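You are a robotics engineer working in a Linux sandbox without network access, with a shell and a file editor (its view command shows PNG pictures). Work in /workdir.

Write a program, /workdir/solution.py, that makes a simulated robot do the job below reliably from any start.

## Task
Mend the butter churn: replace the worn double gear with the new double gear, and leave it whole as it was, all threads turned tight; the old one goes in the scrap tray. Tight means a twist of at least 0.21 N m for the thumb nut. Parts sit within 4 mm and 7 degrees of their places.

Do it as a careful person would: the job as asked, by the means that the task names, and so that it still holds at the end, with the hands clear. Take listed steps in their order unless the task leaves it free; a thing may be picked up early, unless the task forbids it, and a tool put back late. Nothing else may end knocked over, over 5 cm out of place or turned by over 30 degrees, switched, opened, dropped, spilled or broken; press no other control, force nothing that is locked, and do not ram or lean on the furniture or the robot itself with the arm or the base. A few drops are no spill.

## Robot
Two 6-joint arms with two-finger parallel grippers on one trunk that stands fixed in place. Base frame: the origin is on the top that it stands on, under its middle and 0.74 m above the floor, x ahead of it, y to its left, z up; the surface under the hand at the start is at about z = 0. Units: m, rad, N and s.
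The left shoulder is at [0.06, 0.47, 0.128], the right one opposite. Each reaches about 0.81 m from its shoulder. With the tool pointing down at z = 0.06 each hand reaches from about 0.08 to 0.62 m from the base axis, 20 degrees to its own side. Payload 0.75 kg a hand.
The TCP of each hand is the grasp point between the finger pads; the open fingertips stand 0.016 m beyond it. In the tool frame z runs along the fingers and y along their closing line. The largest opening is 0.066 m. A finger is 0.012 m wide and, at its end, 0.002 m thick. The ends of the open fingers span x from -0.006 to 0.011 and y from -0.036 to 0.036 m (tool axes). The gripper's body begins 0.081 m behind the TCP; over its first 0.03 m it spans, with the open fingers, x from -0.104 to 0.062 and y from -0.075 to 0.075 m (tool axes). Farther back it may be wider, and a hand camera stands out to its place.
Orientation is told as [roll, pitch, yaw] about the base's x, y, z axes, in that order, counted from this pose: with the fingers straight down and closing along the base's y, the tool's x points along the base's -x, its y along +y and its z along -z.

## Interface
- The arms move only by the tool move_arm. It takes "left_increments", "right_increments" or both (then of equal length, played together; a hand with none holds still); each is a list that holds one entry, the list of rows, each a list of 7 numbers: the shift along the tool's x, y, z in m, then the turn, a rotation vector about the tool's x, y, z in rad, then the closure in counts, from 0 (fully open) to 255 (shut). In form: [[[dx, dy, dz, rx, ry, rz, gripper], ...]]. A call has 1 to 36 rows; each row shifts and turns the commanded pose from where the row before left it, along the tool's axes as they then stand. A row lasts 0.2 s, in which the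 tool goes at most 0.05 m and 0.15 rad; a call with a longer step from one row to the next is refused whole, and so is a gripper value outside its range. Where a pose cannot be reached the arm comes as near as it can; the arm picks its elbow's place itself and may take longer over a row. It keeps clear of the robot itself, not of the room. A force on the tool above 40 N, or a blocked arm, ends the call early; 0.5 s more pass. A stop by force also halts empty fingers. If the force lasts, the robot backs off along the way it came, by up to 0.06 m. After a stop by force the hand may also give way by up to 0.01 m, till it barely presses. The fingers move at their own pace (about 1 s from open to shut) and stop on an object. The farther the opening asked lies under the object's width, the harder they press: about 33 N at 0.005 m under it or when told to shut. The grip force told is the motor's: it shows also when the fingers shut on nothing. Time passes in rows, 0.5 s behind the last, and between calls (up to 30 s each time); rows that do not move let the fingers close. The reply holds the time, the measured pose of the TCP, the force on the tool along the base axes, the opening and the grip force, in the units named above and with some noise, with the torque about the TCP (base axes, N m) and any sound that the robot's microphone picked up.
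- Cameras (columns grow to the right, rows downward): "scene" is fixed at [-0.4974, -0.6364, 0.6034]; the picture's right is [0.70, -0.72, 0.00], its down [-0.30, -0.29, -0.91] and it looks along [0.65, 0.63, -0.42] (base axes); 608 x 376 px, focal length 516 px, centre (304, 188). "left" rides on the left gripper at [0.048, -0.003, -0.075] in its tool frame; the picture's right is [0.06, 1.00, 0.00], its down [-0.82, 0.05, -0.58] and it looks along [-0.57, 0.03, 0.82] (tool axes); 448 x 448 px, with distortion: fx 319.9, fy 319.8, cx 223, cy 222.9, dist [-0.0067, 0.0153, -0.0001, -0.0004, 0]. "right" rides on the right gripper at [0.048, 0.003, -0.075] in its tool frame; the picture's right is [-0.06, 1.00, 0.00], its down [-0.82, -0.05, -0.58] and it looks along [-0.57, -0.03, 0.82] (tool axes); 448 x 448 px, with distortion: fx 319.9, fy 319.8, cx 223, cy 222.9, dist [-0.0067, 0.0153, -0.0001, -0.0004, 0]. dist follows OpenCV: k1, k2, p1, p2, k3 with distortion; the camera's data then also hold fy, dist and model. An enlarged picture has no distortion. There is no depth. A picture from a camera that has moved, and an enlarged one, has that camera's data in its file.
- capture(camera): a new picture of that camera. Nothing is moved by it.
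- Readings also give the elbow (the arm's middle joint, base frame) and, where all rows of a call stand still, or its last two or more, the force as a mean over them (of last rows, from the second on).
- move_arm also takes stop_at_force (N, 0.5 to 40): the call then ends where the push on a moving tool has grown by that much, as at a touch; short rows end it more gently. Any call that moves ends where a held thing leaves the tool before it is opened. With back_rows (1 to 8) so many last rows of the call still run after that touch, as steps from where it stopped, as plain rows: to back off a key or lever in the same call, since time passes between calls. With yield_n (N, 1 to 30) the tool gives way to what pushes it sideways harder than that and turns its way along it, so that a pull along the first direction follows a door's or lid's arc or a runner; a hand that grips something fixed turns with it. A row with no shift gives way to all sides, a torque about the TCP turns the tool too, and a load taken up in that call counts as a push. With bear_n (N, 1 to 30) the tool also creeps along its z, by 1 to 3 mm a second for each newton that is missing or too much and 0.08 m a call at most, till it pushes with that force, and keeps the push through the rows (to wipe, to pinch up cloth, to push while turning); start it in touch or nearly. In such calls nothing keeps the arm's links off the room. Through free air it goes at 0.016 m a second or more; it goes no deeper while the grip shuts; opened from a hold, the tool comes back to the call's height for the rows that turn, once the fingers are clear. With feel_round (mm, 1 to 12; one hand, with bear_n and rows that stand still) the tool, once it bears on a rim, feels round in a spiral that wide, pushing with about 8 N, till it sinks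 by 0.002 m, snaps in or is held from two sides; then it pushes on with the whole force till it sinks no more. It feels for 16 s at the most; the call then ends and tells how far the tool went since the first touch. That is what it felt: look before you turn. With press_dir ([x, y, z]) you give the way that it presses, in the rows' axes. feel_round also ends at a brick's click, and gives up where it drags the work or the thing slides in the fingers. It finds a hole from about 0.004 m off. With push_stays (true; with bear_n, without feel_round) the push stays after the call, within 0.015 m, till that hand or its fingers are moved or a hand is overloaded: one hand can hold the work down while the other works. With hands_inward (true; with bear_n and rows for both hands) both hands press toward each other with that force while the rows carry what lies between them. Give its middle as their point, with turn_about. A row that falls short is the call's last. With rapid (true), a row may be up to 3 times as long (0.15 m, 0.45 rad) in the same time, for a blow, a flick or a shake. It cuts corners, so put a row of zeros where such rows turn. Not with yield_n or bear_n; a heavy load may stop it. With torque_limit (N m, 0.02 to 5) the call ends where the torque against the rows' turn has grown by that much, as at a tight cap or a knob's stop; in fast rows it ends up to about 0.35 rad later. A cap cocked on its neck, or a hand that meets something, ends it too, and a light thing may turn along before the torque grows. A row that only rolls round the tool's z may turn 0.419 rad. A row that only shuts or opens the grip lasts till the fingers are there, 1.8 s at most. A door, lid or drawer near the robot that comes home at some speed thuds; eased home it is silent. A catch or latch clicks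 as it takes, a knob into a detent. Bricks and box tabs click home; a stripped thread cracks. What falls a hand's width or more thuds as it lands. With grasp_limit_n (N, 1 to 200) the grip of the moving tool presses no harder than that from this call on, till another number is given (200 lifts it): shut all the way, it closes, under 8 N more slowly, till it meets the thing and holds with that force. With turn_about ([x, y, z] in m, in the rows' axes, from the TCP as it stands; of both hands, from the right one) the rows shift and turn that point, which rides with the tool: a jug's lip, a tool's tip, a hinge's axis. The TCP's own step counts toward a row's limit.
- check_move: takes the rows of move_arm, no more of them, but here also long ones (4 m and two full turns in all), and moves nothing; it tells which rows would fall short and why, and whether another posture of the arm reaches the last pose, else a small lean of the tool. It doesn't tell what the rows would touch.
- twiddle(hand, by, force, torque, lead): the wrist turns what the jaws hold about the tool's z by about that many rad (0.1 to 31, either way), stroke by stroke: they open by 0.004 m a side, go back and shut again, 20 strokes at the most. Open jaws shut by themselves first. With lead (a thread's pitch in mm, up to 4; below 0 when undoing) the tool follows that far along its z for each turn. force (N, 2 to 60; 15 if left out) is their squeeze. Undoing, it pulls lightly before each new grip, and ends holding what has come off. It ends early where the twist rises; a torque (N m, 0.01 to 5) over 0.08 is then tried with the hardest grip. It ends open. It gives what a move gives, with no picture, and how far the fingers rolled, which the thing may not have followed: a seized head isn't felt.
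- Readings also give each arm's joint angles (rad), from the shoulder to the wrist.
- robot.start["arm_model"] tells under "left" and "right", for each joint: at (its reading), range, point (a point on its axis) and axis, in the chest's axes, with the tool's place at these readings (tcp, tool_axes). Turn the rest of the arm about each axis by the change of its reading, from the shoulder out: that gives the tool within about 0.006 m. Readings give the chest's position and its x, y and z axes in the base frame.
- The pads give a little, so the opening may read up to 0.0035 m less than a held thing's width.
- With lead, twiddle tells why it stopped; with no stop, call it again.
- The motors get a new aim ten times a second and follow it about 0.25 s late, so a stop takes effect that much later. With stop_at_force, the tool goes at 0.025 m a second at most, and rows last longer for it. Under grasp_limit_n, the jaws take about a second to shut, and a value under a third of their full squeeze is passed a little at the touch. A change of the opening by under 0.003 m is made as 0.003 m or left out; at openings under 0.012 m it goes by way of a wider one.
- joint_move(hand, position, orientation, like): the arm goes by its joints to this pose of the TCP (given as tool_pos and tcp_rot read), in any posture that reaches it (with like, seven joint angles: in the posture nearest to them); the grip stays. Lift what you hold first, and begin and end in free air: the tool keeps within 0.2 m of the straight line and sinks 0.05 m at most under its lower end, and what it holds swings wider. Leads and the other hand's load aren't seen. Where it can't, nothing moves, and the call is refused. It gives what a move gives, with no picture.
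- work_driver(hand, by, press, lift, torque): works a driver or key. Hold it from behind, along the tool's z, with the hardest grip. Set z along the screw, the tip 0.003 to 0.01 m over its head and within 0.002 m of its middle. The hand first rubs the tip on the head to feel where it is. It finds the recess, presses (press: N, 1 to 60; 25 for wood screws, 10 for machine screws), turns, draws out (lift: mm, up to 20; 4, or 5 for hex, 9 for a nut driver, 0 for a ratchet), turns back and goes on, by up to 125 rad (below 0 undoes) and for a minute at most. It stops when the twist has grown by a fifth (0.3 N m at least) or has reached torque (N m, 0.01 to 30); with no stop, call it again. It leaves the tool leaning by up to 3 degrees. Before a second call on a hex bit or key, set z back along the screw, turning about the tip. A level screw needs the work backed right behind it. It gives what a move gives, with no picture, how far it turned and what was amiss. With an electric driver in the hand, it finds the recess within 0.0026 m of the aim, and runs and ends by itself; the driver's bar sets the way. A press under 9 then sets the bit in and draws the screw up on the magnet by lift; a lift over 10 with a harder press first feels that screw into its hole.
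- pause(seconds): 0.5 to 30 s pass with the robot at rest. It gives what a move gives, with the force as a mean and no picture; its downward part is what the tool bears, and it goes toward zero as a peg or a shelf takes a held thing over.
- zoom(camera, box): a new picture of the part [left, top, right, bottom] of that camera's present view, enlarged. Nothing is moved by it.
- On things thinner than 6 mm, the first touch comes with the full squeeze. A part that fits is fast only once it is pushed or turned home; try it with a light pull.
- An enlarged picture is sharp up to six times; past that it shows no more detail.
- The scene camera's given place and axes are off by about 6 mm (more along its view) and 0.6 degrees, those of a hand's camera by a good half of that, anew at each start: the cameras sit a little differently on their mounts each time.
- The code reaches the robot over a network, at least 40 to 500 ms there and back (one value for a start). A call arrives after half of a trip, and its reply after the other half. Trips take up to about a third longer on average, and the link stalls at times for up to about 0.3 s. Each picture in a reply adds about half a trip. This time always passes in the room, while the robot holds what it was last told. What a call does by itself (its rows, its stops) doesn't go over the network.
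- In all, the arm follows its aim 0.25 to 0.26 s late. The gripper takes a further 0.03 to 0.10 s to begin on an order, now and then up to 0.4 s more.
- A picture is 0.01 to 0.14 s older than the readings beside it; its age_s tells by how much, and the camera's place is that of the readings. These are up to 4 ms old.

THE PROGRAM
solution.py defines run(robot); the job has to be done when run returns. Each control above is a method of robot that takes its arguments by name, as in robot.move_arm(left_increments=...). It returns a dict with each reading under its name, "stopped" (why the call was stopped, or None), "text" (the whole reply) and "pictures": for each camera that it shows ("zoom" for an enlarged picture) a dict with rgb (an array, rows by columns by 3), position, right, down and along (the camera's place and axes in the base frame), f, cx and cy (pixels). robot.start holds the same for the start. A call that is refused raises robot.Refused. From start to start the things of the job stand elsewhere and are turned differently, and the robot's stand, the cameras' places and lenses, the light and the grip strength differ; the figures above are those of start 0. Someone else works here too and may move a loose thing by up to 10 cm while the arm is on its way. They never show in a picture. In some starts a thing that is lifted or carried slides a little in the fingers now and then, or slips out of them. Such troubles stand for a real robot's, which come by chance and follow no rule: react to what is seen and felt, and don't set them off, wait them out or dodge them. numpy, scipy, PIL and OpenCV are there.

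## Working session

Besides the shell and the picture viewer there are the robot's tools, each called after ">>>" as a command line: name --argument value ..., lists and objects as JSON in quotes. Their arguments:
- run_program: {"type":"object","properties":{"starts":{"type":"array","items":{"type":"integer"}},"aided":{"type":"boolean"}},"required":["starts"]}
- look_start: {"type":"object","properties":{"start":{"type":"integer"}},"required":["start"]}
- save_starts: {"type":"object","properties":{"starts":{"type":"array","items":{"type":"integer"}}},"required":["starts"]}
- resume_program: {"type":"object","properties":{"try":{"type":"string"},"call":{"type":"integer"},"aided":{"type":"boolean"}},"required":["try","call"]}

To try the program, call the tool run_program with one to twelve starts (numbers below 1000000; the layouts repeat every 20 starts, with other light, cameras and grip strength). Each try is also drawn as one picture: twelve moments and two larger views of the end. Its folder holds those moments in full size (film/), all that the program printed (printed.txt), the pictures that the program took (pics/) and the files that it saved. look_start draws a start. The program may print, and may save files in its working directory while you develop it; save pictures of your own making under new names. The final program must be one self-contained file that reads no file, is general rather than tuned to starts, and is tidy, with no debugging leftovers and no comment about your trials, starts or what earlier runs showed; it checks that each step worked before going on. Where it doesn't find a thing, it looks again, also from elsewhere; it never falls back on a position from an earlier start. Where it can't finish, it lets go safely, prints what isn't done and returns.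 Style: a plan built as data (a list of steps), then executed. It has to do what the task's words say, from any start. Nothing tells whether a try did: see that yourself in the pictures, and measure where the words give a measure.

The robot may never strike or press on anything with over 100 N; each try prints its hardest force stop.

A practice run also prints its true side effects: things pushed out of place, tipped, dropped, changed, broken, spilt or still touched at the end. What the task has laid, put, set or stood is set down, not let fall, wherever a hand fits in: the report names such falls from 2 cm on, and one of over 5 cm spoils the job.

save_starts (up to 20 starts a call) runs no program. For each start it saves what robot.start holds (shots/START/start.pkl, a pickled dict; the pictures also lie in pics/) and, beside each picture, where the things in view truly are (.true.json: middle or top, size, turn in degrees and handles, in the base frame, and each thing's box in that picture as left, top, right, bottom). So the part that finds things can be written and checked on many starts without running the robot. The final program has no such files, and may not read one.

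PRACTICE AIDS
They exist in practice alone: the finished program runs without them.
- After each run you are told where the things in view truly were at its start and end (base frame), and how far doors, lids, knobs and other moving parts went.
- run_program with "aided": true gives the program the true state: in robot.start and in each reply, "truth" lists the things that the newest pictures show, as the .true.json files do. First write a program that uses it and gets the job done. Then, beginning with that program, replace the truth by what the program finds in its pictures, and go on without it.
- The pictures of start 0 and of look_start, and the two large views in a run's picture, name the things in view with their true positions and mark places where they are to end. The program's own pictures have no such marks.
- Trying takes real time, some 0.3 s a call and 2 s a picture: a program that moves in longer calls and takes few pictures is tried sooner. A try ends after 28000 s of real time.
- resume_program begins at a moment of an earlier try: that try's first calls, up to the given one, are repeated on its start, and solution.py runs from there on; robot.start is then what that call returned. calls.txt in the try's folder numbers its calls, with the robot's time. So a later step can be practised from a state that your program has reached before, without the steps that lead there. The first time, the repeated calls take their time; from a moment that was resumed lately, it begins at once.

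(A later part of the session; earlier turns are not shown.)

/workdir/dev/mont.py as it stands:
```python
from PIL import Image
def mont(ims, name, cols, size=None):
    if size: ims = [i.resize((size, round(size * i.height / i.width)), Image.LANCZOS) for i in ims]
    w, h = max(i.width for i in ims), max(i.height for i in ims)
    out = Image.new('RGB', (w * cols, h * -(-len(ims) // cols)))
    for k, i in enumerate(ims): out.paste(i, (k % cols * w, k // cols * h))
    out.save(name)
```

>>> run_program --starts '[226,227,228,229,232,233,234,238,225,231,220,224]' --aided false

```text
start 226: the program ran to its end; ended at 1139 s after 595 calls; force stops 0; side effects: none; picture: runs/047_start226/film.png
truly, at the start (base frame, m): churn frame middle [0.199, -0.152, 0.096], turned -80.0 degrees; churn jar middle [0.199, -0.152, 0.078], turned -80.0 degrees; churn paddle middle [0.199, -0.152, 0.094], turned -80.0 degrees; gear plate middle [0.199, -0.152, 0.148], turned -80.0 degrees; new double gear middle [0.218, 0.282, 0.011], turned 123.0 degrees; crank gear middle [0.199, -0.152, 0.183], turned -80.0 degrees; gear bridge middle [0.199, -0.152, 0.16], turned -80.0 degrees; crank collar middle [0.199, -0.152, 0.183], turned -80.0 degrees; churn crank middle [0.203, -0.151, 0.208], turned -80.0 degrees; crank cap middle [0.199, -0.152, 0.211], turned -80.0 degrees; thumb nut middle [0.187, -0.081, 0.186], turned -80.0 degrees; thumb nut middle [0.211, -0.223, 0.186], turned -80.0 degrees; worn double gear middle [0.167, -0.157, 0.153], turned -80.0 degrees; churn scrap top [0.144, 0.157, 0.004], turned 41.0 degrees; window gable middle [0.32, 0.575, 0.073], turned 90.0 degrees; door gable middle [0.38, 0.575, 0.073], turned 90.0 degrees
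truly, at the end (base frame, m): churn frame middle [0.199, -0.152, 0.096], turned -80.0 degrees; churn jar middle [0.199, -0.152, 0.078], turned -80.0 degrees; churn paddle middle [0.199, -0.152, 0.094], turned -80.0 degrees; gear plate middle [0.199, -0.153, 0.148], turned -80.0 degrees; new double gear middle [0.167, -0.159, 0.153], turned -116.0 degrees; crank gear middle [0.199, -0.153, 0.183], turned -78.0 degrees; gear bridge middle [0.199, -0.153, 0.16], turned -80.0 degrees; crank collar middle [0.199, -0.153, 0.182], turned -78.0 degrees; churn crank middle [0.203, -0.152, 0.208], turned -79.0 degrees; crank cap middle [0.199, -0.153, 0.21], turned -49.0 degrees; thumb nut middle [0.186, -0.081, 0.185], turned -169.0 degrees; worn double gear middle [0.145, 0.157, 0.015], turned 130.0 degrees; churn scrap top [0.144, 0.157, 0.004], turned 41.0 degrees; window gable middle [0.32, 0.575, 0.073], turned 90.0 degrees; door gable middle [0.38, 0.575, 0.073], turned 90.0 degrees; leaflet middle [0.437, -0.266, 0.133], turned -102.0 degrees

start 227: the program ran to its end; ended at 1265 s after 565 calls; force stops 0; side effects: none; picture: runs/047_start227/film.png
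truly, at the start (base frame, m): churn frame middle [0.155, -0.159, 0.096], turned -128.0 degrees; churn jar middle [0.155, -0.159, 0.078], turned -128.0 degrees; churn paddle middle [0.155, -0.159, 0.094], turned -128.0 degrees; gear plate middle [0.155, -0.159, 0.148], turned -128.0 degrees; new double gear middle [0.292, 0.142, 0.011], turned -144.0 degrees; crank gear middle [0.155, -0.159, 0.183], turned -128.0 degrees; gear bridge middle [0.155, -0.159, 0.16], turned -128.0 degrees; crank collar middle [0.155, -0.159, 0.183], turned -128.0 degrees; churn crank middle [0.159, -0.161, 0.208], turned -128.0 degrees; crank cap middle [0.155, -0.159, 0.211], turned -128.0 degrees; thumb nut middle [0.199, -0.102, 0.186], turned -128.0 degrees; thumb nut middle [0.111, -0.215, 0.186], turned -128.0 degrees; worn double gear middle [0.13, -0.139, 0.153], turned -128.0 degrees; window gable middle [0.32, 0.575, 0.073], turned 90.0 degrees; door gable middle [0.38, 0.575, 0.073], turned 90.0 degrees; leaflet middle [0.403, -0.213, 0.133], turned -87.0 degrees
truly, at the end (base frame, m): churn frame middle [0.155, -0.159, 0.096], turned -128.0 degrees; churn jar middle [0.155, -0.159, 0.078], turned -128.0 degrees; churn paddle middle [0.155, -0.159, 0.094], turned -128.0 degrees; gear plate middle [0.156, -0.159, 0.148], turned -128.0 degrees; new double gear middle [0.13, -0.139, 0.153], turned 160.0 degrees; crank gear middle [0.156, -0.159, 0.183], turned -128.0 degrees; gear bridge middle [0.156, -0.159, 0.16], turned -128.0 degrees; crank collar middle [0.156, -0.159, 0.182], turned -158.0 degrees; churn crank middle [0.16, -0.162, 0.208], turned -127.0 degrees; crank cap middle [0.156, -0.159, 0.21], turned 173.0 degrees; thumb nut middle [0.199, -0.102, 0.185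], turned 150.0 degrees; thumb nut middle [0.111, -0.216, 0.185], turned 175.0 degrees; window gable middle [0.32, 0.575, 0.073], turned 90.0 degrees; door gable middle [0.38, 0.575, 0.073], turned 90.0 degrees; gingerbread wall middle [0.44, 0.575, 0.045], turned 90.0 degrees; biscuit rack middle [0.41, 0.575, 0.011], turned 90.0 degrees

start 228: the program ran to its end; ended at 1572 s after 576 calls; force stops 0; side effects: none; picture: runs/047_start228/film.png
truly, at the start (base frame, m): churn frame middle [0.182, -0.007, 0.096], turned -48.0 degrees; churn jar middle [0.182, -0.007, 0.078], turned -48.0 degrees; churn paddle middle [0.182, -0.007, 0.094], turned -48.0 degrees; gear plate middle [0.182, -0.007, 0.148], turned -48.0 degrees; new double gear middle [0.36, 0.127, 0.011], turned -111.0 degrees; crank gear middle [0.182, -0.007, 0.183], turned -48.0 degrees; gear bridge middle [0.182, -0.007, 0.16], turned -48.0 degrees; crank collar middle [0.182, -0.007, 0.183], turned -48.0 degrees; churn crank middle [0.185, -0.004, 0.208], turned -48.0 degrees; crank cap middle [0.182, -0.007, 0.211], turned -48.0 degrees; thumb nut middle [0.133, 0.046, 0.186], turned -48.0 degrees; thumb nut middle [0.23, -0.061, 0.186], turned -48.0 degrees; worn double gear middle [0.157, -0.029, 0.153], turned -48.0 degrees; churn scrap top [0.056, 0.25, 0.004], turned -73.0 degrees; leaflet middle [0.478, -0.194, 0.133], turned -82.0 degrees; scrap tray middle [0.056, 0.25, 0.011], turned -73.0 degrees
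truly, at the end (base frame, m): churn frame middle [0.181, -0.007, 0.096], turned -48.0 degrees; churn jar middle [0.181, -0.007, 0.078], turned -48.0 degrees; churn paddle middle [0.181, -0.007, 0.094], turned -48.0 degrees; gear plate middle [0.182, -0.008, 0.148], turned -48.0 degrees; new double gear middle [0.158, -0.03, 0.153], turned 168.0 degrees; crank gear middle [0.181, -0.007, 0.183], turned -48.0 degrees; gear bridge middle [0.181, -0.007, 0.16], turned -48.0 degrees; churn crank middle [0.222, -0.254, 0.021], turned -6.0 degrees; crank cap middle [0.243, -0.335, 0.008], turned -34.0 degrees; thumb nut middle [0.153, 0.282, 0.008], turned -105.0 degrees; thumb nut middle [0.364, -0.184, 0.008], turned -42.0 degrees; worn double gear middle [0.055, 0.25, 0.015], turned -73.0 degrees; churn scrap top [0.056, 0.25, 0.004], turned -73.0 degrees; window gable middle [0.32, 0.575, 0.073], turned 90.0 degrees; door gable middle [0.38, 0.575, 0.073], turned 90.0 degrees; gingerbread wall middle [0.44, 0.575, 0.045], turned 90.0 degrees
lay_aside cap: the part slipped out of the right hand
lay_aside cap: the part slipped out of the right hand
screw_on second nut: the part slipped out of the right hand
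screw_on second nut: the part slipped out of the right hand
screw_on second nut: the second nut is not to be found
Not done: screw_on second nut; screw_on first nut; fit collar; fit crank; fit cap; rest

start 229: the program ran to its end; ended at 1211 s after 617 calls; force stops 0; side effects: none; picture: runs/047_start229/film.png
truly, at the start (base frame, m): churn frame middle [0.134, -0.216, 0.096], turned -139.0 degrees; churn jar middle [0.134, -0.216, 0.078], turned -139.0 degrees; churn paddle middle [0.134, -0.216, 0.094], turned -139.0 degrees; gear plate middle [0.134, -0.216, 0.148], turned -139.0 degrees; new double gear middle [0.242, 0.062, 0.011], turned -98.0 degrees; crank gear middle [0.134, -0.216, 0.183], turned -139.0 degrees; gear bridge middle [0.134, -0.216, 0.16], turned -139.0 degrees; crank collar middle [0.134, -0.216, 0.183], turned -139.0 degrees; churn crank middle [0.137, -0.219, 0.208], turned -139.0 degrees; crank cap middle [0.134, -0.216, 0.211], turned -139.0 degrees; thumb nut middle [0.188, -0.169, 0.186], turned -139.0 degrees; thumb nut middle [0.079, -0.263, 0.186], turned -139.0 degrees; worn double gear middle [0.113, -0.191, 0.153], turned -139.0 degrees; window gable middle [0.32, 0.575, 0.073], turned 90.0 degrees; door gable middle [0.38, 0.575, 0.073], turned 90.0 degrees; leaflet middle [0.421, -0.276, 0.133], turned -89.0 degrees
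truly, at the end (base frame, m): churn frame middle [0.137, -0.218, 0.096], turned -141.0 degrees; churn jar middle [0.137, -0.218, 0.078], turned -141.0 degrees; churn paddle middle [0.137, -0.219, 0.094], turned -141.0 degrees; gear plate middle [0.137, -0.219, 0.148], turned -141.0 degrees; new double gear middle [0.117, -0.194, 0.153], turned 38.0 degrees; crank gear middle [0.137, -0.219, 0.183], turned -140.0 degrees; gear bridge middle [0.137, -0.219, 0.16], turned -141.0 degrees; crank collar middle [0.138, -0.219, 0.182], turned -139.0 degrees; churn crank middle [0.14, -0.223, 0.208], turned -140.0 degrees; crank cap middle [0.138, -0.219, 0.21], turned -169.0 degrees; thumb nut middle [0.193, -0.173, 0.185], turned 147.0 degrees; thumb nut middle [0.081, -0.263, 0.185], turned 25.0 degrees; worn double gear middle [0.041, 0.154, 0.015], turned -170.0 degrees; window gable middle [0.32, 0.575, 0.073], turned 90.0 degrees; door gable middle [0.38, 0.575, 0.073], turned 90.0 degrees; leaflet middle [0.421, -0.276, 0.133], turned -89.0 degrees
scrap worn gear: the worn gear is not in the tray
screw_on second nut: the part slipped out of the right hand

start 232: the program ran to its end; ended at 1030 s after 541 calls; force stops 0; side effects: none; picture: runs/047_start232/film.png
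truly, at the start (base frame, m): churn frame middle [0.132, -0.213, 0.096], turned -21.0 degrees; churn jar middle [0.132, -0.213, 0.078], turned -21.0 degrees; churn paddle middle [0.132, -0.213, 0.094], turned -21.0 degrees; gear plate middle [0.132, -0.213, 0.148], turned -21.0 degrees; new double gear middle [0.114, 0.107, 0.011], turned 140.0 degrees; crank gear middle [0.132, -0.213, 0.183], turned -21.0 degrees; gear bridge middle [0.132, -0.213, 0.16], turned -21.0 degrees; crank collar middle [0.132, -0.213, 0.183], turned -21.0 degrees; churn crank middle [0.134, -0.209, 0.208], turned -21.0 degrees; crank cap middle [0.132, -0.213, 0.211], turned -21.0 degrees; thumb nut middle [0.065, -0.188, 0.186], turned -21.0 degrees; thumb nut middle [0.2, -0.238, 0.186], turned -21.0 degrees; churn scrap top [0.256, 0.082, 0.004], turned -34.0 degrees; window gable middle [0.32, 0.575, 0.073], turned 90.0 degrees; door gable middle [0.38, 0.575, 0.073], turned 90.0 degrees; gingerbread wall middle [0.44, 0.575, 0.045], turned 90.0 degrees
truly, at the end (base frame, m): churn frame middle [0.131, -0.215, 0.096], turned -21.0 degrees; churn jar middle [0.131, -0.215, 0.078], turned -20.0 degrees; churn paddle middle [0.132, -0.215, 0.094], turned -20.0 degrees; gear plate middle [0.132, -0.215, 0.148], turned -20.0 degrees; new double gear middle [0.121, -0.245, 0.153], turned 14.0 degrees; crank gear middle [0.132, -0.215, 0.183], turned -20.0 degrees; gear bridge middle [0.132, -0.215, 0.16], turned -21.0 degrees; crank collar middle [0.132, -0.214, 0.182], turned -21.0 degrees; churn crank middle [0.134, -0.21, 0.208], turned -20.0 degrees; crank cap middle [0.132, -0.215, 0.21], turned -21.0 degrees; thumb nut middle [0.064, -0.19, 0.185], turned -99.0 degrees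; thumb nut middle [0.199, -0.24, 0.185], turned 170.0 degrees; worn double gear middle [0.254, 0.081, 0.015], turned 146.0 degrees; churn scrap top [0.256, 0.082, 0.004], turned -34.0 degrees; window gable middle [0.32, 0.575, 0.073], turned 90.0 degrees; door gable middle [0.38, 0.575, 0.073], turned 90.0 degrees

start 233: the program ran to its end; ended at 1214 s after 583 calls; force stops 0; side effects: none; picture: runs/047_start233/film.png
truly, at the start (base frame, m): churn frame middle [0.156, -0.223, 0.096], turned -70.0 degrees; churn jar middle [0.156, -0.223, 0.078], turned -70.0 degrees; churn paddle middle [0.156, -0.223, 0.094], turned -70.0 degrees; gear plate middle [0.156, -0.223, 0.148], turned -70.0 degrees; new double gear middle [0.091, -0.029, 0.011], turned -17.0 degrees; crank gear middle [0.156, -0.223, 0.183], turned -70.0 degrees; gear bridge middle [0.156, -0.223, 0.16], turned -70.0 degrees; churn crank middle [0.16, -0.222, 0.208], turned -70.0 degrees; crank cap middle [0.156, -0.223, 0.211], turned -70.0 degrees; thumb nut middle [0.131, -0.156, 0.186], turned -70.0 degrees; worn double gear middle [0.126, -0.234, 0.153], turned -70.0 degrees; window gable middle [0.32, 0.575, 0.073], turned 90.0 degrees; door gable middle [0.38, 0.575, 0.073], turned 90.0 degrees; leaflet middle [0.412, -0.281, 0.133], turned -86.0 degrees; gingerbread wall middle [0.44, 0.575, 0.045], turned 90.0 degrees; biscuit rack middle [0.41, 0.575, 0.011], turned 90.0 degrees
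truly, at the end (base frame, m): churn frame middle [0.155, -0.223, 0.096], turned -69.0 degrees; churn jar middle [0.155, -0.223, 0.078], turned -69.0 degrees; churn paddle middle [0.155, -0.223, 0.094], turned -69.0 degrees; gear plate middle [0.155, -0.223, 0.148], turned -70.0 degrees; new double gear middle [0.124, -0.235, 0.153], turned 38.0 degrees; crank gear middle [0.155, -0.223, 0.183], turned -69.0 degrees; gear bridge middle [0.155, -0.223, 0.16], turned -69.0 degrees; crank collar middle [0.154, -0.223, 0.182], turned -99.0 degrees; churn crank middle [0.159, -0.221, 0.208], turned -69.0 degrees; thumb nut middle [0.13, -0.156, 0.185], turned -119.0 degrees; thumb nut middle [0.181, -0.291, 0.185], turned -159.0 degrees; worn double gear middle [0.07, 0.246, 0.015], turned -29.0 degrees; churn scrap top [0.07, 0.245, 0.004], turned 61.0 degrees; window gable middle [0.32, 0.575, 0.073], turned 90.0 degrees; door gable middle [0.38, 0.575, 0.073], turned 90.0 degrees; leaflet middle [0.412, -0.281, 0.133], turned -86.0 degrees

start 234: the program ran to its end; ended at 1307 s after 677 calls; force stops 0; side effects: none; picture: runs/047_start234/film.png
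truly, at the start (base frame, m): churn frame middle [0.091, -0.206, 0.096], turned -35.0 degrees; churn jar middle [0.091, -0.206, 0.078], turned -35.0 degrees; churn paddle middle [0.091, -0.206, 0.094], turned -35.0 degrees; gear plate middle [0.091, -0.206, 0.148], turned -35.0 degrees; new double gear middle [0.111, 0.035, 0.011], turned -29.0 degrees; crank gear middle [0.091, -0.206, 0.183], turned -35.0 degrees; gear bridge middle [0.091, -0.206, 0.16], turned -35.0 degrees; churn crank middle [0.093, -0.203, 0.208], turned -35.0 degrees; crank cap middle [0.091, -0.206, 0.211], turned -35.0 degrees; thumb nut middle [0.032, -0.165, 0.186], turned -35.0 degrees; thumb nut middle [0.15, -0.247, 0.186], turned -35.0 degrees; worn double gear middle [0.072, -0.233, 0.153], turned -35.0 degrees; leaflet middle [0.391, -0.305, 0.133], turned -93.0 degrees; window gable middle [0.32, 0.575, 0.073], turned 90.0 degrees; door gable middle [0.38, 0.575, 0.073], turned 90.0 degrees; gingerbread wall middle [0.44, 0.575, 0.045], turned 90.0 degrees
truly, at the end (base frame, m): churn frame middle [0.089, -0.207, 0.096], turned -34.0 degrees; churn jar middle [0.089, -0.208, 0.078], turned -34.0 degrees; churn paddle middle [0.09, -0.208, 0.094], turned -18.0 degrees; gear plate middle [0.09, -0.208, 0.148], turned -33.0 degrees; new double gear middle [0.072, -0.236, 0.153], turned -12.0 degrees; crank gear middle [0.09, -0.208, 0.183], turned -44.0 degrees; gear bridge middle [0.09, -0.208, 0.16], turned -34.0 degrees; crank collar middle [0.089, -0.208, 0.182], turned -34.0 degrees; churn crank middle [0.093, -0.205, 0.208], turned -44.0 degrees; crank cap middle [0.089, -0.208, 0.21], turned -35.0 degrees; thumb nut middle [0.029, -0.168, 0.185], turned 152.0 degrees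; thumb nut middle [0.149, -0.247, 0.185], turned 178.0 degrees; worn double gear middle [0.293, 0.073, 0.015], turned -15.0 degrees; window gable middle [0.32, 0.575, 0.073], turned 90.0 degrees; door gable middle [0.38, 0.575, 0.073], turned 90.0 degrees; leaflet middle [0.391, -0.305, 0.133], turned -93.0 degrees

start 238: the program ran to its end; ended at 1157 s after 569 calls; force stops 0; side effects: none; picture: runs/047_start238/film.png
truly, at the start (base frame, m): churn frame middle [0.081, -0.226, 0.096], turned -71.0 degrees; churn jar middle [0.081, -0.226, 0.078], turned -71.0 degrees; churn paddle middle [0.081, -0.226, 0.094], turned -71.0 degrees; gear plate middle [0.081, -0.226, 0.148], turned -71.0 degrees; crank gear middle [0.081, -0.226, 0.183], turned -71.0 degrees; gear bridge middle [0.081, -0.226, 0.16], turned -71.0 degrees; crank collar middle [0.081, -0.226, 0.183], turned -71.0 degrees; churn crank middle [0.085, -0.225, 0.208], turned -71.0 degrees; crank cap middle [0.081, -0.226, 0.211], turned -71.0 degrees; thumb nut middle [0.057, -0.158, 0.186], turned -71.0 degrees; thumb nut middle [0.105, -0.294, 0.186], turned -71.0 degrees; worn double gear middle [0.05, -0.237, 0.153], turned -71.0 degrees; churn scrap top [0.142, 0.011, 0.004], turned -64.0 degrees; window gable middle [0.32, 0.575, 0.073], turned 90.0 degrees; door gable middle [0.38, 0.575, 0.073], turned 90.0 degrees; leaflet middle [0.393, -0.214, 0.133], turned -92.0 degrees
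truly, at the end (base frame, m): churn frame middle [0.082, -0.227, 0.096], turned -72.0 degrees; churn jar middle [0.082, -0.227, 0.078], turned -72.0 degrees; churn paddle middle [0.082, -0.227, 0.094], turned -72.0 degrees; gear plate middle [0.083, -0.227, 0.148], turned -71.0 degrees; new double gear middle [0.051, -0.238, 0.153], turned -1.0 degrees; crank gear middle [0.082, -0.227, 0.183], turned -72.0 degrees; gear bridge middle [0.083, -0.228, 0.16], turned -72.0 degrees; crank collar middle [0.082, -0.228, 0.182], turned -70.0 degrees; churn crank middle [0.087, -0.226, 0.208], turned -72.0 degrees; crank cap middle [0.083, -0.227, 0.21], turned -40.0 degrees; thumb nut middle [0.059, -0.159, 0.185], turned 138.0 degrees; thumb nut middle [0.105, -0.295, 0.185], turned 142.0 degrees; worn double gear middle [0.142, 0.01, 0.015], turned -65.0 degrees; churn scrap top [0.142, 0.011, 0.004], turned -64.0 degrees; window gable middle [0.32, 0.575, 0.073], turned 90.0 degrees; door gable middle [0.38, 0.575, 0.073], turned 90.0 degrees

start 225: the program ran to its end; ended at 2981 s after 768 calls; force stops 0; side effects: none; picture: runs/047_start225/film.png
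truly, at the start (base frame, m): churn frame middle [0.053, -0.173, 0.096], turned -82.0 degrees; churn jar middle [0.053, -0.173, 0.078], turned -82.0 degrees; churn paddle middle [0.053, -0.173, 0.094], turned -82.0 degrees; gear plate middle [0.053, -0.173, 0.148], turned -82.0 degrees; new double gear middle [0.15, 0.097, 0.011], turned 165.0 degrees; crank gear middle [0.053, -0.173, 0.183], turned -82.0 degrees; gear bridge middle [0.053, -0.173, 0.16], turned -82.0 degrees; churn crank middle [0.057, -0.172, 0.208], turned -82.0 degrees; crank cap middle [0.053, -0.173, 0.211], turned -82.0 degrees; thumb nut middle [0.063, -0.244, 0.186], turned -82.0 degrees; worn double gear middle [0.021, -0.177, 0.153], turned -82.0 degrees; leaflet middle [0.297, -0.26, 0.133], turned -85.0 degrees; window gable middle [0.32, 0.575, 0.073], turned 90.0 degrees; door gable middle [0.38, 0.575, 0.073], turned 90.0 degrees; gingerbread wall middle [0.44, 0.575, 0.045], turned 90.0 degrees; biscuit rack middle [0.41, 0.575, 0.011], turned 90.0 degrees
truly, at the end (base frame, m): churn frame middle [0.053, -0.173, 0.096], turned -82.0 degrees; churn jar middle [0.053, -0.173, 0.078], turned -82.0 degrees; churn paddle middle [0.053, -0.172, 0.094], turned -82.0 degrees; gear plate middle [0.053, -0.172, 0.148], turned -82.0 degrees; new double gear middle [0.02, -0.176, 0.153], turned -45.0 degrees; crank gear middle [0.299, -0.013, 0.029], turned -81.0 degrees; gear bridge middle [0.174, 0.002, 0.018], turned -15.0 degrees; crank collar middle [0.192, 0.059, 0.005], turned -70.0 degrees; churn crank middle [0.072, 0.079, 0.021], turned -3.0 degrees; crank cap middle [0.133, 0.215, 0.008], turned -135.0 degrees; thumb nut middle [0.153, -0.058, 0.008], turned -119.0 degrees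; worn double gear middle [0.252, 0.196, 0.015], turned 82.0 degrees; window gable middle [0.32, 0.575, 0.073], turned 90.0 degrees; leaflet middle [0.297, -0.26, 0.133], turned -85.0 degrees; biscuit rack middle [0.41, 0.575, 0.011], turned 90.0 degrees; scrap tray middle [0.252, 0.194, 0.011], turned 82.0 degrees
unscrew second nut: the part slipped out of the right hand
unscrew second nut: the part slipped out of the left hand
unscrew second nut: the second nut found no level place on the table
fit crank gear: the left hand was stopped on its way
fit crank gear: the left hand was stopped on its way
fit crank gear: the crank gear is not to be found
Not done: fit crank gear; fit bridge; screw_on second nut; screw_on first nut; fit collar; fit crank; fit cap; rest

start 231: the program ran to its end; ended at 1153 s after 587 calls; force stops 0; side effects: none; picture: runs/047_start231/film.png
truly, at the start (base frame, m): churn frame middle [0.154, -0.033, 0.096], turned -89.0 degrees; churn jar middle [0.154, -0.033, 0.078], turned -89.0 degrees; churn paddle middle [0.154, -0.033, 0.094], turned -89.0 degrees; gear plate middle [0.154, -0.033, 0.148], turned -89.0 degrees; small gear middle [0.154, -0.033, 0.148], turned -89.0 degrees; new double gear middle [0.173, 0.126, 0.011], turned -125.0 degrees; crank gear middle [0.154, -0.033, 0.183], turned -89.0 degrees; gear bridge middle [0.154, -0.033, 0.16], turned -89.0 degrees; crank collar middle [0.154, -0.033, 0.183], turned -89.0 degrees; churn crank middle [0.159, -0.033, 0.208], turned -89.0 degrees; crank cap middle [0.154, -0.033, 0.211], turned -89.0 degrees; thumb nut middle [0.153, 0.039, 0.186], turned -89.0 degrees; thumb nut middle [0.156, -0.105, 0.186], turned -89.0 degrees; worn double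 gear middle [0.122, -0.033, 0.153], turned -89.0 degrees; leaflet middle [0.46, -0.267, 0.133], turned -81.0 degrees; scrap tray middle [0.008, 0.164, 0.011], turned -119.0 degrees
truly, at the end (base frame, m): churn frame middle [0.158, -0.035, 0.096], turned -91.0 degrees; churn jar middle [0.159, -0.035, 0.078], turned -92.0 degrees; churn paddle middle [0.159, -0.035, 0.094], turned -90.0 degrees; gear plate middle [0.159, -0.036, 0.148], turned -91.0 degrees; new double gear middle [0.126, -0.035, 0.153], turned -162.0 degrees; crank gear middle [0.159, -0.036, 0.183], turned -91.0 degrees; gear bridge middle [0.159, -0.035, 0.16], turned -91.0 degrees; churn crank middle [0.163, -0.036, 0.208], turned -92.0 degrees; thumb nut middle [0.16, 0.037, 0.185], turned 157.0 degrees; thumb nut middle [0.157, -0.107, 0.185], turned -107.0 degrees; window gable middle [0.32, 0.575, 0.073], turned 90.0 degrees; leaflet middle [0.46, -0.267, 0.133], turned -81.0 degrees; biscuit rack middle [0.41, 0.575, 0.011], turned 90.0 degrees; gingerbread wall middle [0.5, 0.575, 0.045], turned 90.0 degrees

start 220: the program ran to its end; ended at 963 s after 389 calls; force stops 0; side effects: none; picture: runs/047_start220/film.png
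truly, at the start (base frame, m): churn frame middle [0.046, -0.198, 0.096], turned -58.0 degrees; churn jar middle [0.046, -0.198, 0.078], turned -58.0 degrees; churn paddle middle [0.046, -0.198, 0.094], turned -58.0 degrees; gear plate middle [0.046, -0.198, 0.148], turned -58.0 degrees; small gear middle [0.046, -0.198, 0.148], turned -58.0 degrees; crank gear middle [0.046, -0.198, 0.183], turned -58.0 degrees; gear bridge middle [0.046, -0.198, 0.16], turned -58.0 degrees; crank collar middle [0.046, -0.198, 0.183], turned -58.0 degrees; churn crank middle [0.05, -0.196, 0.208], turned -58.0 degrees; crank cap middle [0.046, -0.198, 0.211], turned -58.0 degrees; thumb nut middle [0.008, -0.137, 0.186], turned -58.0 degrees; thumb nut middle [0.084, -0.259, 0.186], turned -58.0 degrees; worn double gear middle [0.018, -0.215, 0.153], turned -58.0 degrees; door gable middle [0.33, 0.525, 0.073], turned 90.0 degrees; window gable middle [0.27, 0.525, 0.073], turned 90.0 degrees; gingerbread wall middle [0.39, 0.525, 0.045], turned 90.0 degrees
truly, at the end (base frame, m): churn frame middle [0.046, -0.198, 0.096], turned -58.0 degrees; churn jar middle [0.046, -0.198, 0.078], turned -58.0 degrees; churn paddle middle [0.046, -0.198, 0.094], turned -58.0 degrees; gear plate middle [0.046, -0.198, 0.148], turned -58.0 degrees; small gear middle [0.046, -0.198, 0.148], turned -59.0 degrees; new double gear middle [0.018, -0.215, 0.153], turned 14.0 degrees; crank gear middle [0.045, -0.199, 0.183], turned -58.0 degrees; gear bridge middle [0.216, -0.322, 0.015], turned -108.0 degrees; crank collar middle [0.159, -0.072, 0.005], turned -44.0 degrees; churn crank middle [0.179, -0.13, 0.021], turned -110.0 degrees; thumb nut middle [0.219, -0.091, 0.008], turned -133.0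 degrees; thumb nut middle [0.199, -0.042, 0.008], turned -151.0 degrees; worn double gear middle [0.09, 0.147, 0.015], turned 153.0 degrees; churn scrap top [0.089, 0.146, 0.004], turned -73.0 degrees; window gable middle [0.27, 0.525, 0.073], turned 90.0 degrees; gingerbread wall middle [0.39, 0.525, 0.045], turned 90.0 degrees
fit bridge: the part slipped out of the right hand
fit bridge: the right hand was stopped on its way
fit bridge: the right hand was stopped on its way
fit bridge: the right hand was stopped on its way
fit bridge: the right hand was stopped on its way
fit bridge: the right hand was stopped on its way
fit bridge: the right hand was stopped on its way
fit bridge: the right hand was stopped on its way
Not done: fit bridge; screw_on second nut; screw_on first nut; fit collar; fit crank; fit cap; rest

start 224: the program ran to its end; ended at 1179 s after 603 calls; force stops 0; side effects: none; picture: runs/047_start224/film.png
truly, at the start (base frame, m): churn frame middle [0.027, -0.202, 0.096], turned -74.0 degrees; churn jar middle [0.027, -0.202, 0.078], turned -74.0 degrees; churn paddle middle [0.027, -0.202, 0.094], turned -74.0 degrees; gear plate middle [0.027, -0.202, 0.148], turned -74.0 degrees; new double gear middle [0.166, 0.026, 0.011], turned -160.0 degrees; crank gear middle [0.027, -0.202, 0.183], turned -74.0 degrees; gear bridge middle [0.027, -0.202, 0.16], turned -74.0 degrees; crank collar middle [0.027, -0.202, 0.183], turned -74.0 degrees; churn crank middle [0.031, -0.2, 0.208], turned -74.0 degrees; crank cap middle [0.027, -0.202, 0.211], turned -74.0 degrees; thumb nut middle [0.007, -0.132, 0.186], turned -74.0 degrees; thumb nut middle [0.047, -0.271, 0.186], turned -74.0 degrees; worn double gear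 middle [-0.005, -0.211, 0.153], turned -74.0 degrees; leaflet middle [0.38, -0.319, 0.133], turned -78.0 degrees; door gable middle [0.33, 0.525, 0.073], turned 90.0 degrees; window gable middle [0.27, 0.525, 0.073], turned 90.0 degrees
truly, at the end (base frame, m): churn frame middle [0.027, -0.202, 0.096], turned -74.0 degrees; churn jar middle [0.028, -0.202, 0.078], turned -74.0 degrees; churn paddle middle [0.028, -0.202, 0.094], turned -74.0 degrees; gear plate middle [0.028, -0.202, 0.148], turned -74.0 degrees; new double gear middle [-0.003, -0.211, 0.153], turned -111.0 degrees; crank gear middle [0.028, -0.202, 0.183], turned -74.0 degrees; gear bridge middle [0.028, -0.203, 0.16], turned -74.0 degrees; crank collar middle [0.028, -0.203, 0.182], turned -75.0 degrees; churn crank middle [0.032, -0.201, 0.208], turned -74.0 degrees; crank cap middle [0.028, -0.202, 0.21], turned -14.0 degrees; thumb nut middle [0.008, -0.133, 0.185], turned 51.0 degrees; thumb nut middle [0.047, -0.272, 0.185], turned -15.0 degrees; worn double gear middle [0.29, 0.087, 0.015], turned -98.0 degrees; churn scrap top [0.289, 0.086, 0.004], turned 81.0 degrees; leaflet middle [0.38, -0.319, 0.133], turned -78.0 degrees; biscuit rack middle [0.36, 0.525, 0.011], turned 90.0 degrees
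```

```bash
cd /workdir && ls runs/047_start228 runs/047_start228/pics | head -30; for s in 228 225 220 229; do echo == $s; cat runs/047_start$s/printed.txt; done; ls dev; cat dev/own.py; cat dev/mk.sh
```

```text
runs/047_start228:
calls.txt
film
film.png
pics
printed.txt
solution.py

runs/047_start228/pics:
000_left.json
000_left.png
000_right.json
000_right.png
000_scene.json
000_scene.png
002_left.json
002_left.png
005_left.json
005_left.png
007_left.json
007_left.png
010_left.json
010_left.png
012_left.json
012_left.png
015_left.json
015_left.png
019_right.json
019_right.png
022_right.json
== 228
lay_aside cap: the part slipped out of the right hand
lay_aside cap: the part slipped out of the right hand
screw_on second nut: the part slipped out of the right hand
screw_on second nut: the part slipped out of the right hand
screw_on second nut: the second nut is not to be found
Not done: screw_on second nut; screw_on first nut; fit collar; fit crank; fit cap; rest
== 225
unscrew second nut: the part slipped out of the right hand
unscrew second nut: the part slipped out of the left hand
unscrew second nut: the second nut found no level place on the table
fit crank gear: the left hand was stopped on its way
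fit crank gear: the left hand was stopped on its way
fit crank gear: the crank gear is not to be found
Not done: fit crank gear; fit bridge; screw_on second nut; screw_on first nut; fit collar; fit crank; fit cap; rest
== 220
fit bridge: the part slipped out of the right hand
fit bridge: the right hand was stopped on its way
fit bridge: the right hand was stopped on its way
fit bridge: the right hand was stopped on its way
fit bridge: the right hand was stopped on its way
fit bridge: the right hand was stopped on its way
fit bridge: the right hand was stopped on its way
fit bridge: the right hand was stopped on its way
Not done: fit bridge; screw_on second nut; screw_on first nut; fit collar; fit crank; fit cap; rest
== 229
scrap worn gear: the worn gear is not in the tray
screw_on second nut: the part slipped out of the right hand
bare.py
cover.py
dev.py
digest.py
drop.py
e1.py
e10.py
e11.py
e2.py
e3.py
e4.py
e5.py
e6.py
e7.py
e8.py
e9.py
ed.py
ends.py
f1.py
f2.py
f3.py
falls.py
fit1.pkl
gather.py
kin.py
lay.py
layouts.pkl
lib.py
lib0.py
lib1.py
m1.py
m2.py
mk.sh
mont.py
notes.sh
o1.py
own.py
p0.py
p1.py
p2.py
p3.py
p4.py
p5.py
p6.py
path.py
r1.py
r2.py
rechart.py
s1.py
s2.py
sf.py
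shapefit.py
show.sh
sim.py
slip.py
src_ctx2
st17.py
t1.py
t10.py
t11.py
t12.py
t13.py
t14.py
t15.py
t16.py
t17.py
t18.py
t19.py
t2.py
t20.py
t21.py
t22.py
t23.py
t24.py
t25.py
t26.py
t27.py
t28.py
t29.py
t3.py
t30.py
t31.py
t32.py
t4.py
t5.py
t6.py
t7.py
t8.py
t9.py
thick.py
tone.py
v.py
vis.py
"""usage: mont.py rundir from_call to_call cols size : montage of a try's own pictures"""
import sys,glob,os,cv2,numpy as np
d,a,b,cols,size=sys.argv[1],*map(int,sys.argv[2:6])
fs=[f for f in sorted(glob.glob(d+'/pics/*.png')) if a<=int(os.path.basename(f).split('_')[0])<=b]
ims=[]
for f in fs:
    im=cv2.resize(cv2.imread(f),(size,size),interpolation=cv2.INTER_AREA); cv2.putText(im,os.path.basename(f)[:-4],(3,14),0,.5,(0,255,255),2); ims.append(im)
while len(ims)%cols: ims.append(np.zeros_like(ims[0]))
cv2.imwrite('/workdir/pics/a.png',np.vstack([np.hstack(ims[k:k+cols]) for k in range(0,len(ims),cols)])); print(len(fs),[os.path.basename(f)[:3] for f in fs])
#!/bin/sh
cd /workdir && cat src/[a-z]_*.py dev/dev.py $(for p in "$@"; do echo dev/$p.py; done) > solution.py && python3 -c "import solution; solution.run"
```

```bash
cd /workdir && cat src/h_job.py src/i_plan.py
```

```text
# ---------------------------------------------------------------- handling the parts

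TRIES = 4
TRAY_FLOOR = 4 * MM
SPARE = ('cap', 'crank', 'collar', 'first nut', 'second nut', 'new gear')   # may be cleared away, in this order
PITCH, THREAD = 1.25 * MM, 7 * MM   # of the nuts, and how far they rise till they are off
TWISTS = (.3, .3, .27, .24)         # N m, asked for in turn in case the fingers slip
ROLL = 2.85                         # how far the wrist is rolled either way


class Job(Planner):
    """The steps of the job, and the handling that they are made of."""

    # -- taking

    def reach_for(self, part, goals=(), hands=()):
        """Puts the open fingers of a hand round the part, and returns that hand."""
        on = part.on
        for _ in range(TRIES):
            if part.on is not on:
                raise Failed(f'the {part.name} is not where it was')
            hand, grip = self.choose_grip(part, goals, hands)
            part.grip, hover, planned = grip, part.hover(grip), part.T @ grip.T
            hand.set_opening(grip.opening)
            self.blocked.append((hand, planned))
            self.travel(hand, hand.posture(backed(planned, hover)))
            if self.check(hand, part) and apart(part.T @ grip.T, planned) < .025:
                tool = part.T @ grip.T
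                hand.go(backed(tool, hover - 8 * MM), step=.01)
                if hand.go(tool, step=.005, stop_at_force=10):
                    hand.settle(tool, 1 * MM)
                    self.blocked.pop()
                    return hand
                hand.go(backed(tool, hover), step=.01)
        raise Failed(f'the fingers do not get round the {part.name}')

    def lift(self, hand, part, height):
        """Shuts the fingers on a part and draws it out by that much."""
        on, start = part.on, hand.T
        hand.grip(0, grasp_limit_n=200)
        if abs(hand.opening - part.grip.width) < 2.5 * MM:
            part.put(part.T, hand)
            part.place[1, 3] -= apply(part.place @ part.grip.T, PADS)[1]
            hand.hold = hand.opening
            if hand.go(backed(hand.T, height), step=.005, stop_at_force=15):
                return
            hand.go(start, step=.005, stop_at_force=5, touching=True)
        self.let_go(hand, part, on)
        raise Failed(f'the {part.name} does not come away')

    def take(self, part, goals=(), hands=()):
        """Lifts a part off the table or the churn, and returns the hand that has it."""
        if part.on not in self.hands:
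            hand = self.reach_for(part, goals, hands)
            clear = 15 * MM if part.grip.proper else part.hover(part.grip)
            self.lift(hand, part, part.free if part.on is self.churn else clear)
        return part.on

    def fetch(self, part, target, goals):
        """Gets a part into a hand that reaches a goal on the target, by way of the table if need be.

        The goals are poses in the target's frame. Returns the hand and its goal.
        """
        for _ in range(2 * TRIES):
            places = [target.T @ goal for goal in goals]
            hand, grip = self.choose_grip(part, places)
            place = self.choose_goal(hand, part, grip, places)
            if place is None:
                self.make_room(hand, part, grip, self.other(hand))
                self.park(self.take(part, hands=[hand]), part, self.other(hand))
            elif part.on is not hand:
                self.take(part, places)
            else:
                return hand, inv(target.T) @ place
        raise Failed(f'no hand can bring the {part.name} to its place')

    # -- putting down

    def bring(self, hand, part, goal, height):
        """Carries a part to that height over a goal, or as near as the arm gets."""
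        q = hand.posture(goal @ inv(part.place))
        way_up = [] if q is None else hand.ascent(q, hand.forward(q)[2, 3] + height)
        self.travel(hand, way_up[-1] if way_up else None)

    def glance(self, hand, part, target):
        """Looks at the part in the hand and at its target, and tells whether that is in its place."""
        view = hand.look()
        self.see(view, part)
        there = self.see(view, target)
        if there and target is self.churn and part.follows:
            self.see(view, self.things[part.follows])
        return there

    def offer(self, part, target, goals, height):
        """Brings a part, well held, to that height over one of its goals. Returns the hand and that goal."""
        for _ in range(TRIES):
            hand, goal = self.fetch(part, target, goals)
            self.bring(hand, part, target.T @ goal, height)
            if not self.glance(hand, part, target):
                self.find(target)
            elif part.grip_of(hand).fit_for_use:
                return hand, goal
        raise Failed(f'the {part.name} is not brought to the {target.name}')

    def touch_down(self, hand, part, goal):
        """Lowers the part till it stands, and tells whether that was at the height of the goal."""
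        if hand.go(raised(goal, 15 * MM) @ inv(part.place), step=.008):
            for _ in range(2):
                hand.go(raised(goal, -12 * MM) @ inv(part.place), step=.002, stop_at_force=4, touching=True)
                if -9 * MM < part.T[2, 3] - goal[2, 3] < 5 * MM:
                    return True
        hand.go(raised(goal, .04) @ inv(part.place), step=.01)
        return False

    def let_go(self, hand, part, on):
        """Opens the fingers, draws back from the part and makes sure where it has stayed."""
        grip = part.grip_of(hand)
        part.put(part.T, on)
        hand.grip(grip.opening)
        hand.go(backed(hand.T, part.hover(grip)), step=.01)
        if part.upright:
            self.check(hand, part)
        else:
            self.find(part)

    def make_room(self, hand, part, grip, taker=None):
        """A free place for the part; where there is none, the other hand first clears parts over to its side."""
        other = self.other(hand)
        goal = self.free_place(hand, part, grip, taker)
        for spare in [self.things[name] for name in SPARE]:
            if (goal is None and spare.on is None and spare is not part and part.on is not hand
                    and length((spare.middle - hand.shoulder)[:2]) < .58 and self.gets_at(other, spare, spare.T)):
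                self.park(self.take(spare, hands=[other]), spare)
                goal = self.free_place(hand, part, grip, taker)
        if goal is None:
            raise Failed(f'there is no room on the table for the {part.name}')
        return goal

    def park(self, hand, part, taker=None):
        goal = self.make_room(hand, part, part.grip_of(hand), taker)
        self.bring(hand, part, goal, .04)
        self.see(hand.look(), part)
        if not self.touch_down(hand, part, goal):
            self.room.bare &= length(self.room.cells - goal[:3, 3]) > .03
            raise Failed(f'the {part.name} found no level place on the table')
        self.let_go(hand, part, None)

    # -- fitting

    def seat_of(self, part):
        """The pose in the churn in which a part belongs, turned to mesh with the one that it follows."""
        lead = self.things.get(part.follows)
        return part.seat @ yawed(part.ratio * wrapped(yaw_of(lead.place), lead.period) if lead else 0)

    def insert(self, part, short=0.):
        """Slides a part down onto its pin, shaft or studs, to within short of its seat, and keeps hold of it."""
        seat = self.seat_of(part)
        turns = np.arange(0, 2 * np.pi, part.period or 30 * DEG) if part.period < np.pi else [0]
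        hand, goal = self.offer(part, self.churn, [seat @ yawed(turn) for turn in turns], part.free + 5 * MM)
        turn = inv(seat) @ goal

        def tool(height):
            return self.churn.T @ raised(self.seat_of(part), height) @ turn @ inv(part.place)

        def still_high():
            return (inv(self.churn.T @ part.seat) @ part.T)[2, 3]

        hand.go(tool(part.free), step=.005)
        for _ in range(TRIES):
            hand.go(tool(part.snug + 3.5 * MM), step=.005, stop_at_force=10)
            self.glance(hand, part, self.churn)
            hand.settle(tool(part.snug + 3 * MM), .5 * MM)
            hand.go(tool(part.snug + 1.5 * MM), step=.003)
            for wiggle in range(4):
                hand.go(tool(short - 6 * MM), step=.003, stop_at_force=5, touching=True)
                if still_high() < short + 2.5 * MM:
                    return hand
                if wiggle < 3:
                    hand.wiggle((1.5 + wiggle) * MM, part.play)
            hand.go(raised(hand.T, part.free - still_high()), step=.005)
        raise Failed(f'the {part.name} does not go on')

    def check_seated(self, part):
        off = inv(part.seat) @ part.place
        if part.on is not self.churn or length(off[:3, 3]) > 2.5 * MM or tilt_of(off) > 5 * DEG:
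            raise Failed(f'the {part.name} is not in its seat')

    def in_tray(self, part):
        return part.on not in self.hands and self.tray.distances(part.middle - 10 * MM * UP)[0] < 0

    # -- threads

    @staticmethod
    def lift_of(nut):
        return nut.place[2, 3] - nut.seat[2, 3]

    def roll_range(self, hand):
        """How far the wrist can roll either way without coming near the trunk."""
        envelope = self.envelope(hand, self.group(self.churn))
        least = min(10 * MM, envelope.of_tool(hand.T) - 2 * MM)
        ends = []
        for way in (-1, 1):
            roll = hand.q[5]
            while way * roll < ROLL and envelope.of_tool(hand.forward(np.r_[hand.q[:5], roll + way * .15])) > least:
                roll = np.clip(roll + way * .15, -ROLL, ROLL)
            ends.append(roll)
        if ends[1] - ends[0] < .6:
            raise Failed(f'the {hand.side} hand has no room to turn')
        return ends

    def leave(self, hand, nut, trouble):
        """Breaks off the work on a nut. Fingers that have shut on nothing stay shut till they are clear."""
        if hand.opening > nut.grip.width / 2:
            hand.grip(nut.grip.opening)
        hand.go(backed(hand.T, nut.hover(nut.grip)), step=.01)
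        raise Failed(f'the {nut.name} {trouble}')

    def regrip(self, hand, nut, roll, squeeze):
        """Opens, rolls the wrist to that angle, looks at the nut and takes it again."""
        hand.grip(nut.grip.opening)
        hand.send(hand.roll(roll - hand.q[5]))
        view = hand.look()
        if not (self.see(view, self.churn) and self.see(view, nut)):
            self.leave(hand, nut, 'is not to be seen on its stud')
        grip = nut.grips[0].T
        hand.settle(nut.T @ yawed(yaw_of(hand.T @ inv(nut.T @ grip))) @ grip, .8 * MM)
        hand.grip(0, grasp_limit_n=squeeze)
        if abs(hand.opening - nut.grip.width) > 3 * MM:
            self.leave(hand, nut, 'is not between the fingers')

    def turn(self, hand, nut, roll, **how):
        """Turns the nut by rolling the wrist to that angle; returns the turn and whether nothing stopped it."""
        start, height = hand.q[5], self.lift_of(nut)

        def rise(angle):
            return np.clip(height - angle * PITCH / (2 * np.pi), 0, THREAD) - height

        done = hand.send(hand.roll(roll - start, rise(roll - start)), **how)
        nut.place = raised(nut.place, rise(hand.q[5] - start))
        if hand.opening < nut.grip.width / 2:
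            self.leave(hand, nut, 'slipped out of the fingers')
        return hand.q[5] - start, done

    # -- the steps

    def reserve_room(self, name):
        part = self.things[name]
        hand, grip = self.choose_grip(part)
        self.reserved[part] = self.make_room(hand, part, grip)

    def lay_aside(self, name):
        part = self.things[name]
        for _ in range(2 * TRIES):
            if part.on is None and self.handy(part):
                self.reserved.pop(part, None)
                return
            self.reserve_room(name)
            self.park(self.take(part), part)
        raise Failed(f'the {name} does not stand free')

    def unscrew(self, name):
        nut = self.things[name]
        if nut.on is self.churn:
            self.reserve_room(name)
            hand = self.reach_for(nut)
            low, high = self.roll_range(hand)
            left = ((THREAD - self.lift_of(nut)) / PITCH + .6) * 2 * np.pi
            while left > 0:
                self.regrip(hand, nut, high, 200)
                turned, ran_free = self.turn(hand, nut, low)
                left += turned
                if not ran_free and turned > -.5:
                    self.leave(hand, nut, 'does not turn')
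            self.lift(hand, nut, nut.free - THREAD)
        self.lay_aside(name)

    def scrap(self, name):
        part = self.things[name]
        if not self.in_tray(part):
            goals = [pose(TRAY_FLOOR * UP) @ yawed(k * np.pi / 4) for k in range(8)]
            hand, goal = self.offer(part, self.tray, goals, .07)
            if self.touch_down(hand, part, levelled(self.tray.T) @ goal):
                self.let_go(hand, part, self.tray)
        if not self.in_tray(part):
            raise Failed(f'the {name} is not in the tray')

    def fit(self, name):
        part = self.things[name]
        self.let_go(self.insert(part), part, self.churn)
        self.check_seated(part)

    def screw_on(self, name):
        nut = self.things[name]
        if nut.on is self.churn:
            hand = self.reach_for(nut)
        else:
            hand = self.insert(nut, short=THREAD)
            nut.put(nut.T, self.churn)
            hand.grip(nut.grip.opening)
        low, high = self.roll_range(hand)
        left = (THREAD / PITCH + 4) * 2 * np.pi
        while left > 0:
            self.regrip(hand, nut, low, 12)
            turned, ran_free = self.turn(hand, nut, high, torque_limit=.1)
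            left -= max(turned, 1)
            if not ran_free:
                self.regrip(hand, nut, (low + high) / 2, 200)
                if any(hand.twist(torque, PITCH) for torque in TWISTS):
                    break
        self.let_go(hand, nut, self.churn)
        self.check_seated(nut)
        if left <= 0:
            raise Failed(f'the {name} does not get tight')

    # -- when something has gone wrong

    def carried(self):
        return [part for part in self.things.values() if part.on in self.hands]

    def write_off_drops(self):
        for part in self.carried():
            hand = part.on
            if not hand.hold:
                part.put(part.T, None)
                part.missing = True
                hand.grip(MAX_OPENING)

    def take_stock(self):
        """Sets down what the hands carry, and finds whatever has gone astray."""
        self.write_off_drops()
        for part in self.carried():
            self.park(part.on, part)
        for thing in self.things.values():
            if thing.missing:
                self.find(thing)

    def withdraw(self):
        """Lowers what is still carried onto whatever is under it, lets go and takes the hands away."""
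        self.write_off_drops()
        for part in self.carried():
            hand = part.on
            self.busy = hand
            hand.go(raised(hand.T, -part.middle[2]), step=.005, stop_at_force=5, touching=True)
            part.put(part.T, None)
            hand.grip(part.grip.opening)
        self.rest()

# ---------------------------------------------------------------- the plan

PLAN = [
    ('look_round',),
    ('reserve_room', 'bridge'),
    ('lay_aside', 'cap'),
    ('lay_aside', 'crank'),
    ('lay_aside', 'collar'),
    ('unscrew', 'first nut'),
    ('unscrew', 'second nut'),
    ('lay_aside', 'bridge'),
    ('lay_aside', 'crank gear'),
    ('scrap', 'worn gear'),
    ('fit', 'new gear'),
    ('fit', 'crank gear'),
    ('fit', 'bridge'),
    ('screw_on', 'second nut'),
    ('screw_on', 'first nut'),
    ('fit', 'collar'),
    ('fit', 'crank'),
    ('fit', 'cap'),
    ('rest',),
]
ATTEMPTS = 8


def carry_out(job, action, *names):
    """Does one step, beginning it anew where something goes wrong. Tells whether it is done."""
    for _ in range(ATTEMPTS):
        try:
            job.take_stock()
            getattr(job, action)(*names)
            return True
        except Failed as trouble:
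            print(f'{" ".join([action, *names])}: {trouble}')
            if isinstance(trouble, Lost):
                break
    return False


def run(robot):
    job = Job(robot)
    for k, step in enumerate(PLAN):
        if not carry_out(job, *step):
            print('Not done:', '; '.join(' '.join(step) for step in PLAN[k:]))
            for last_resort in (job.take_stock, job.withdraw):
                with suppress(Failed):
                    last_resort()
            return
```

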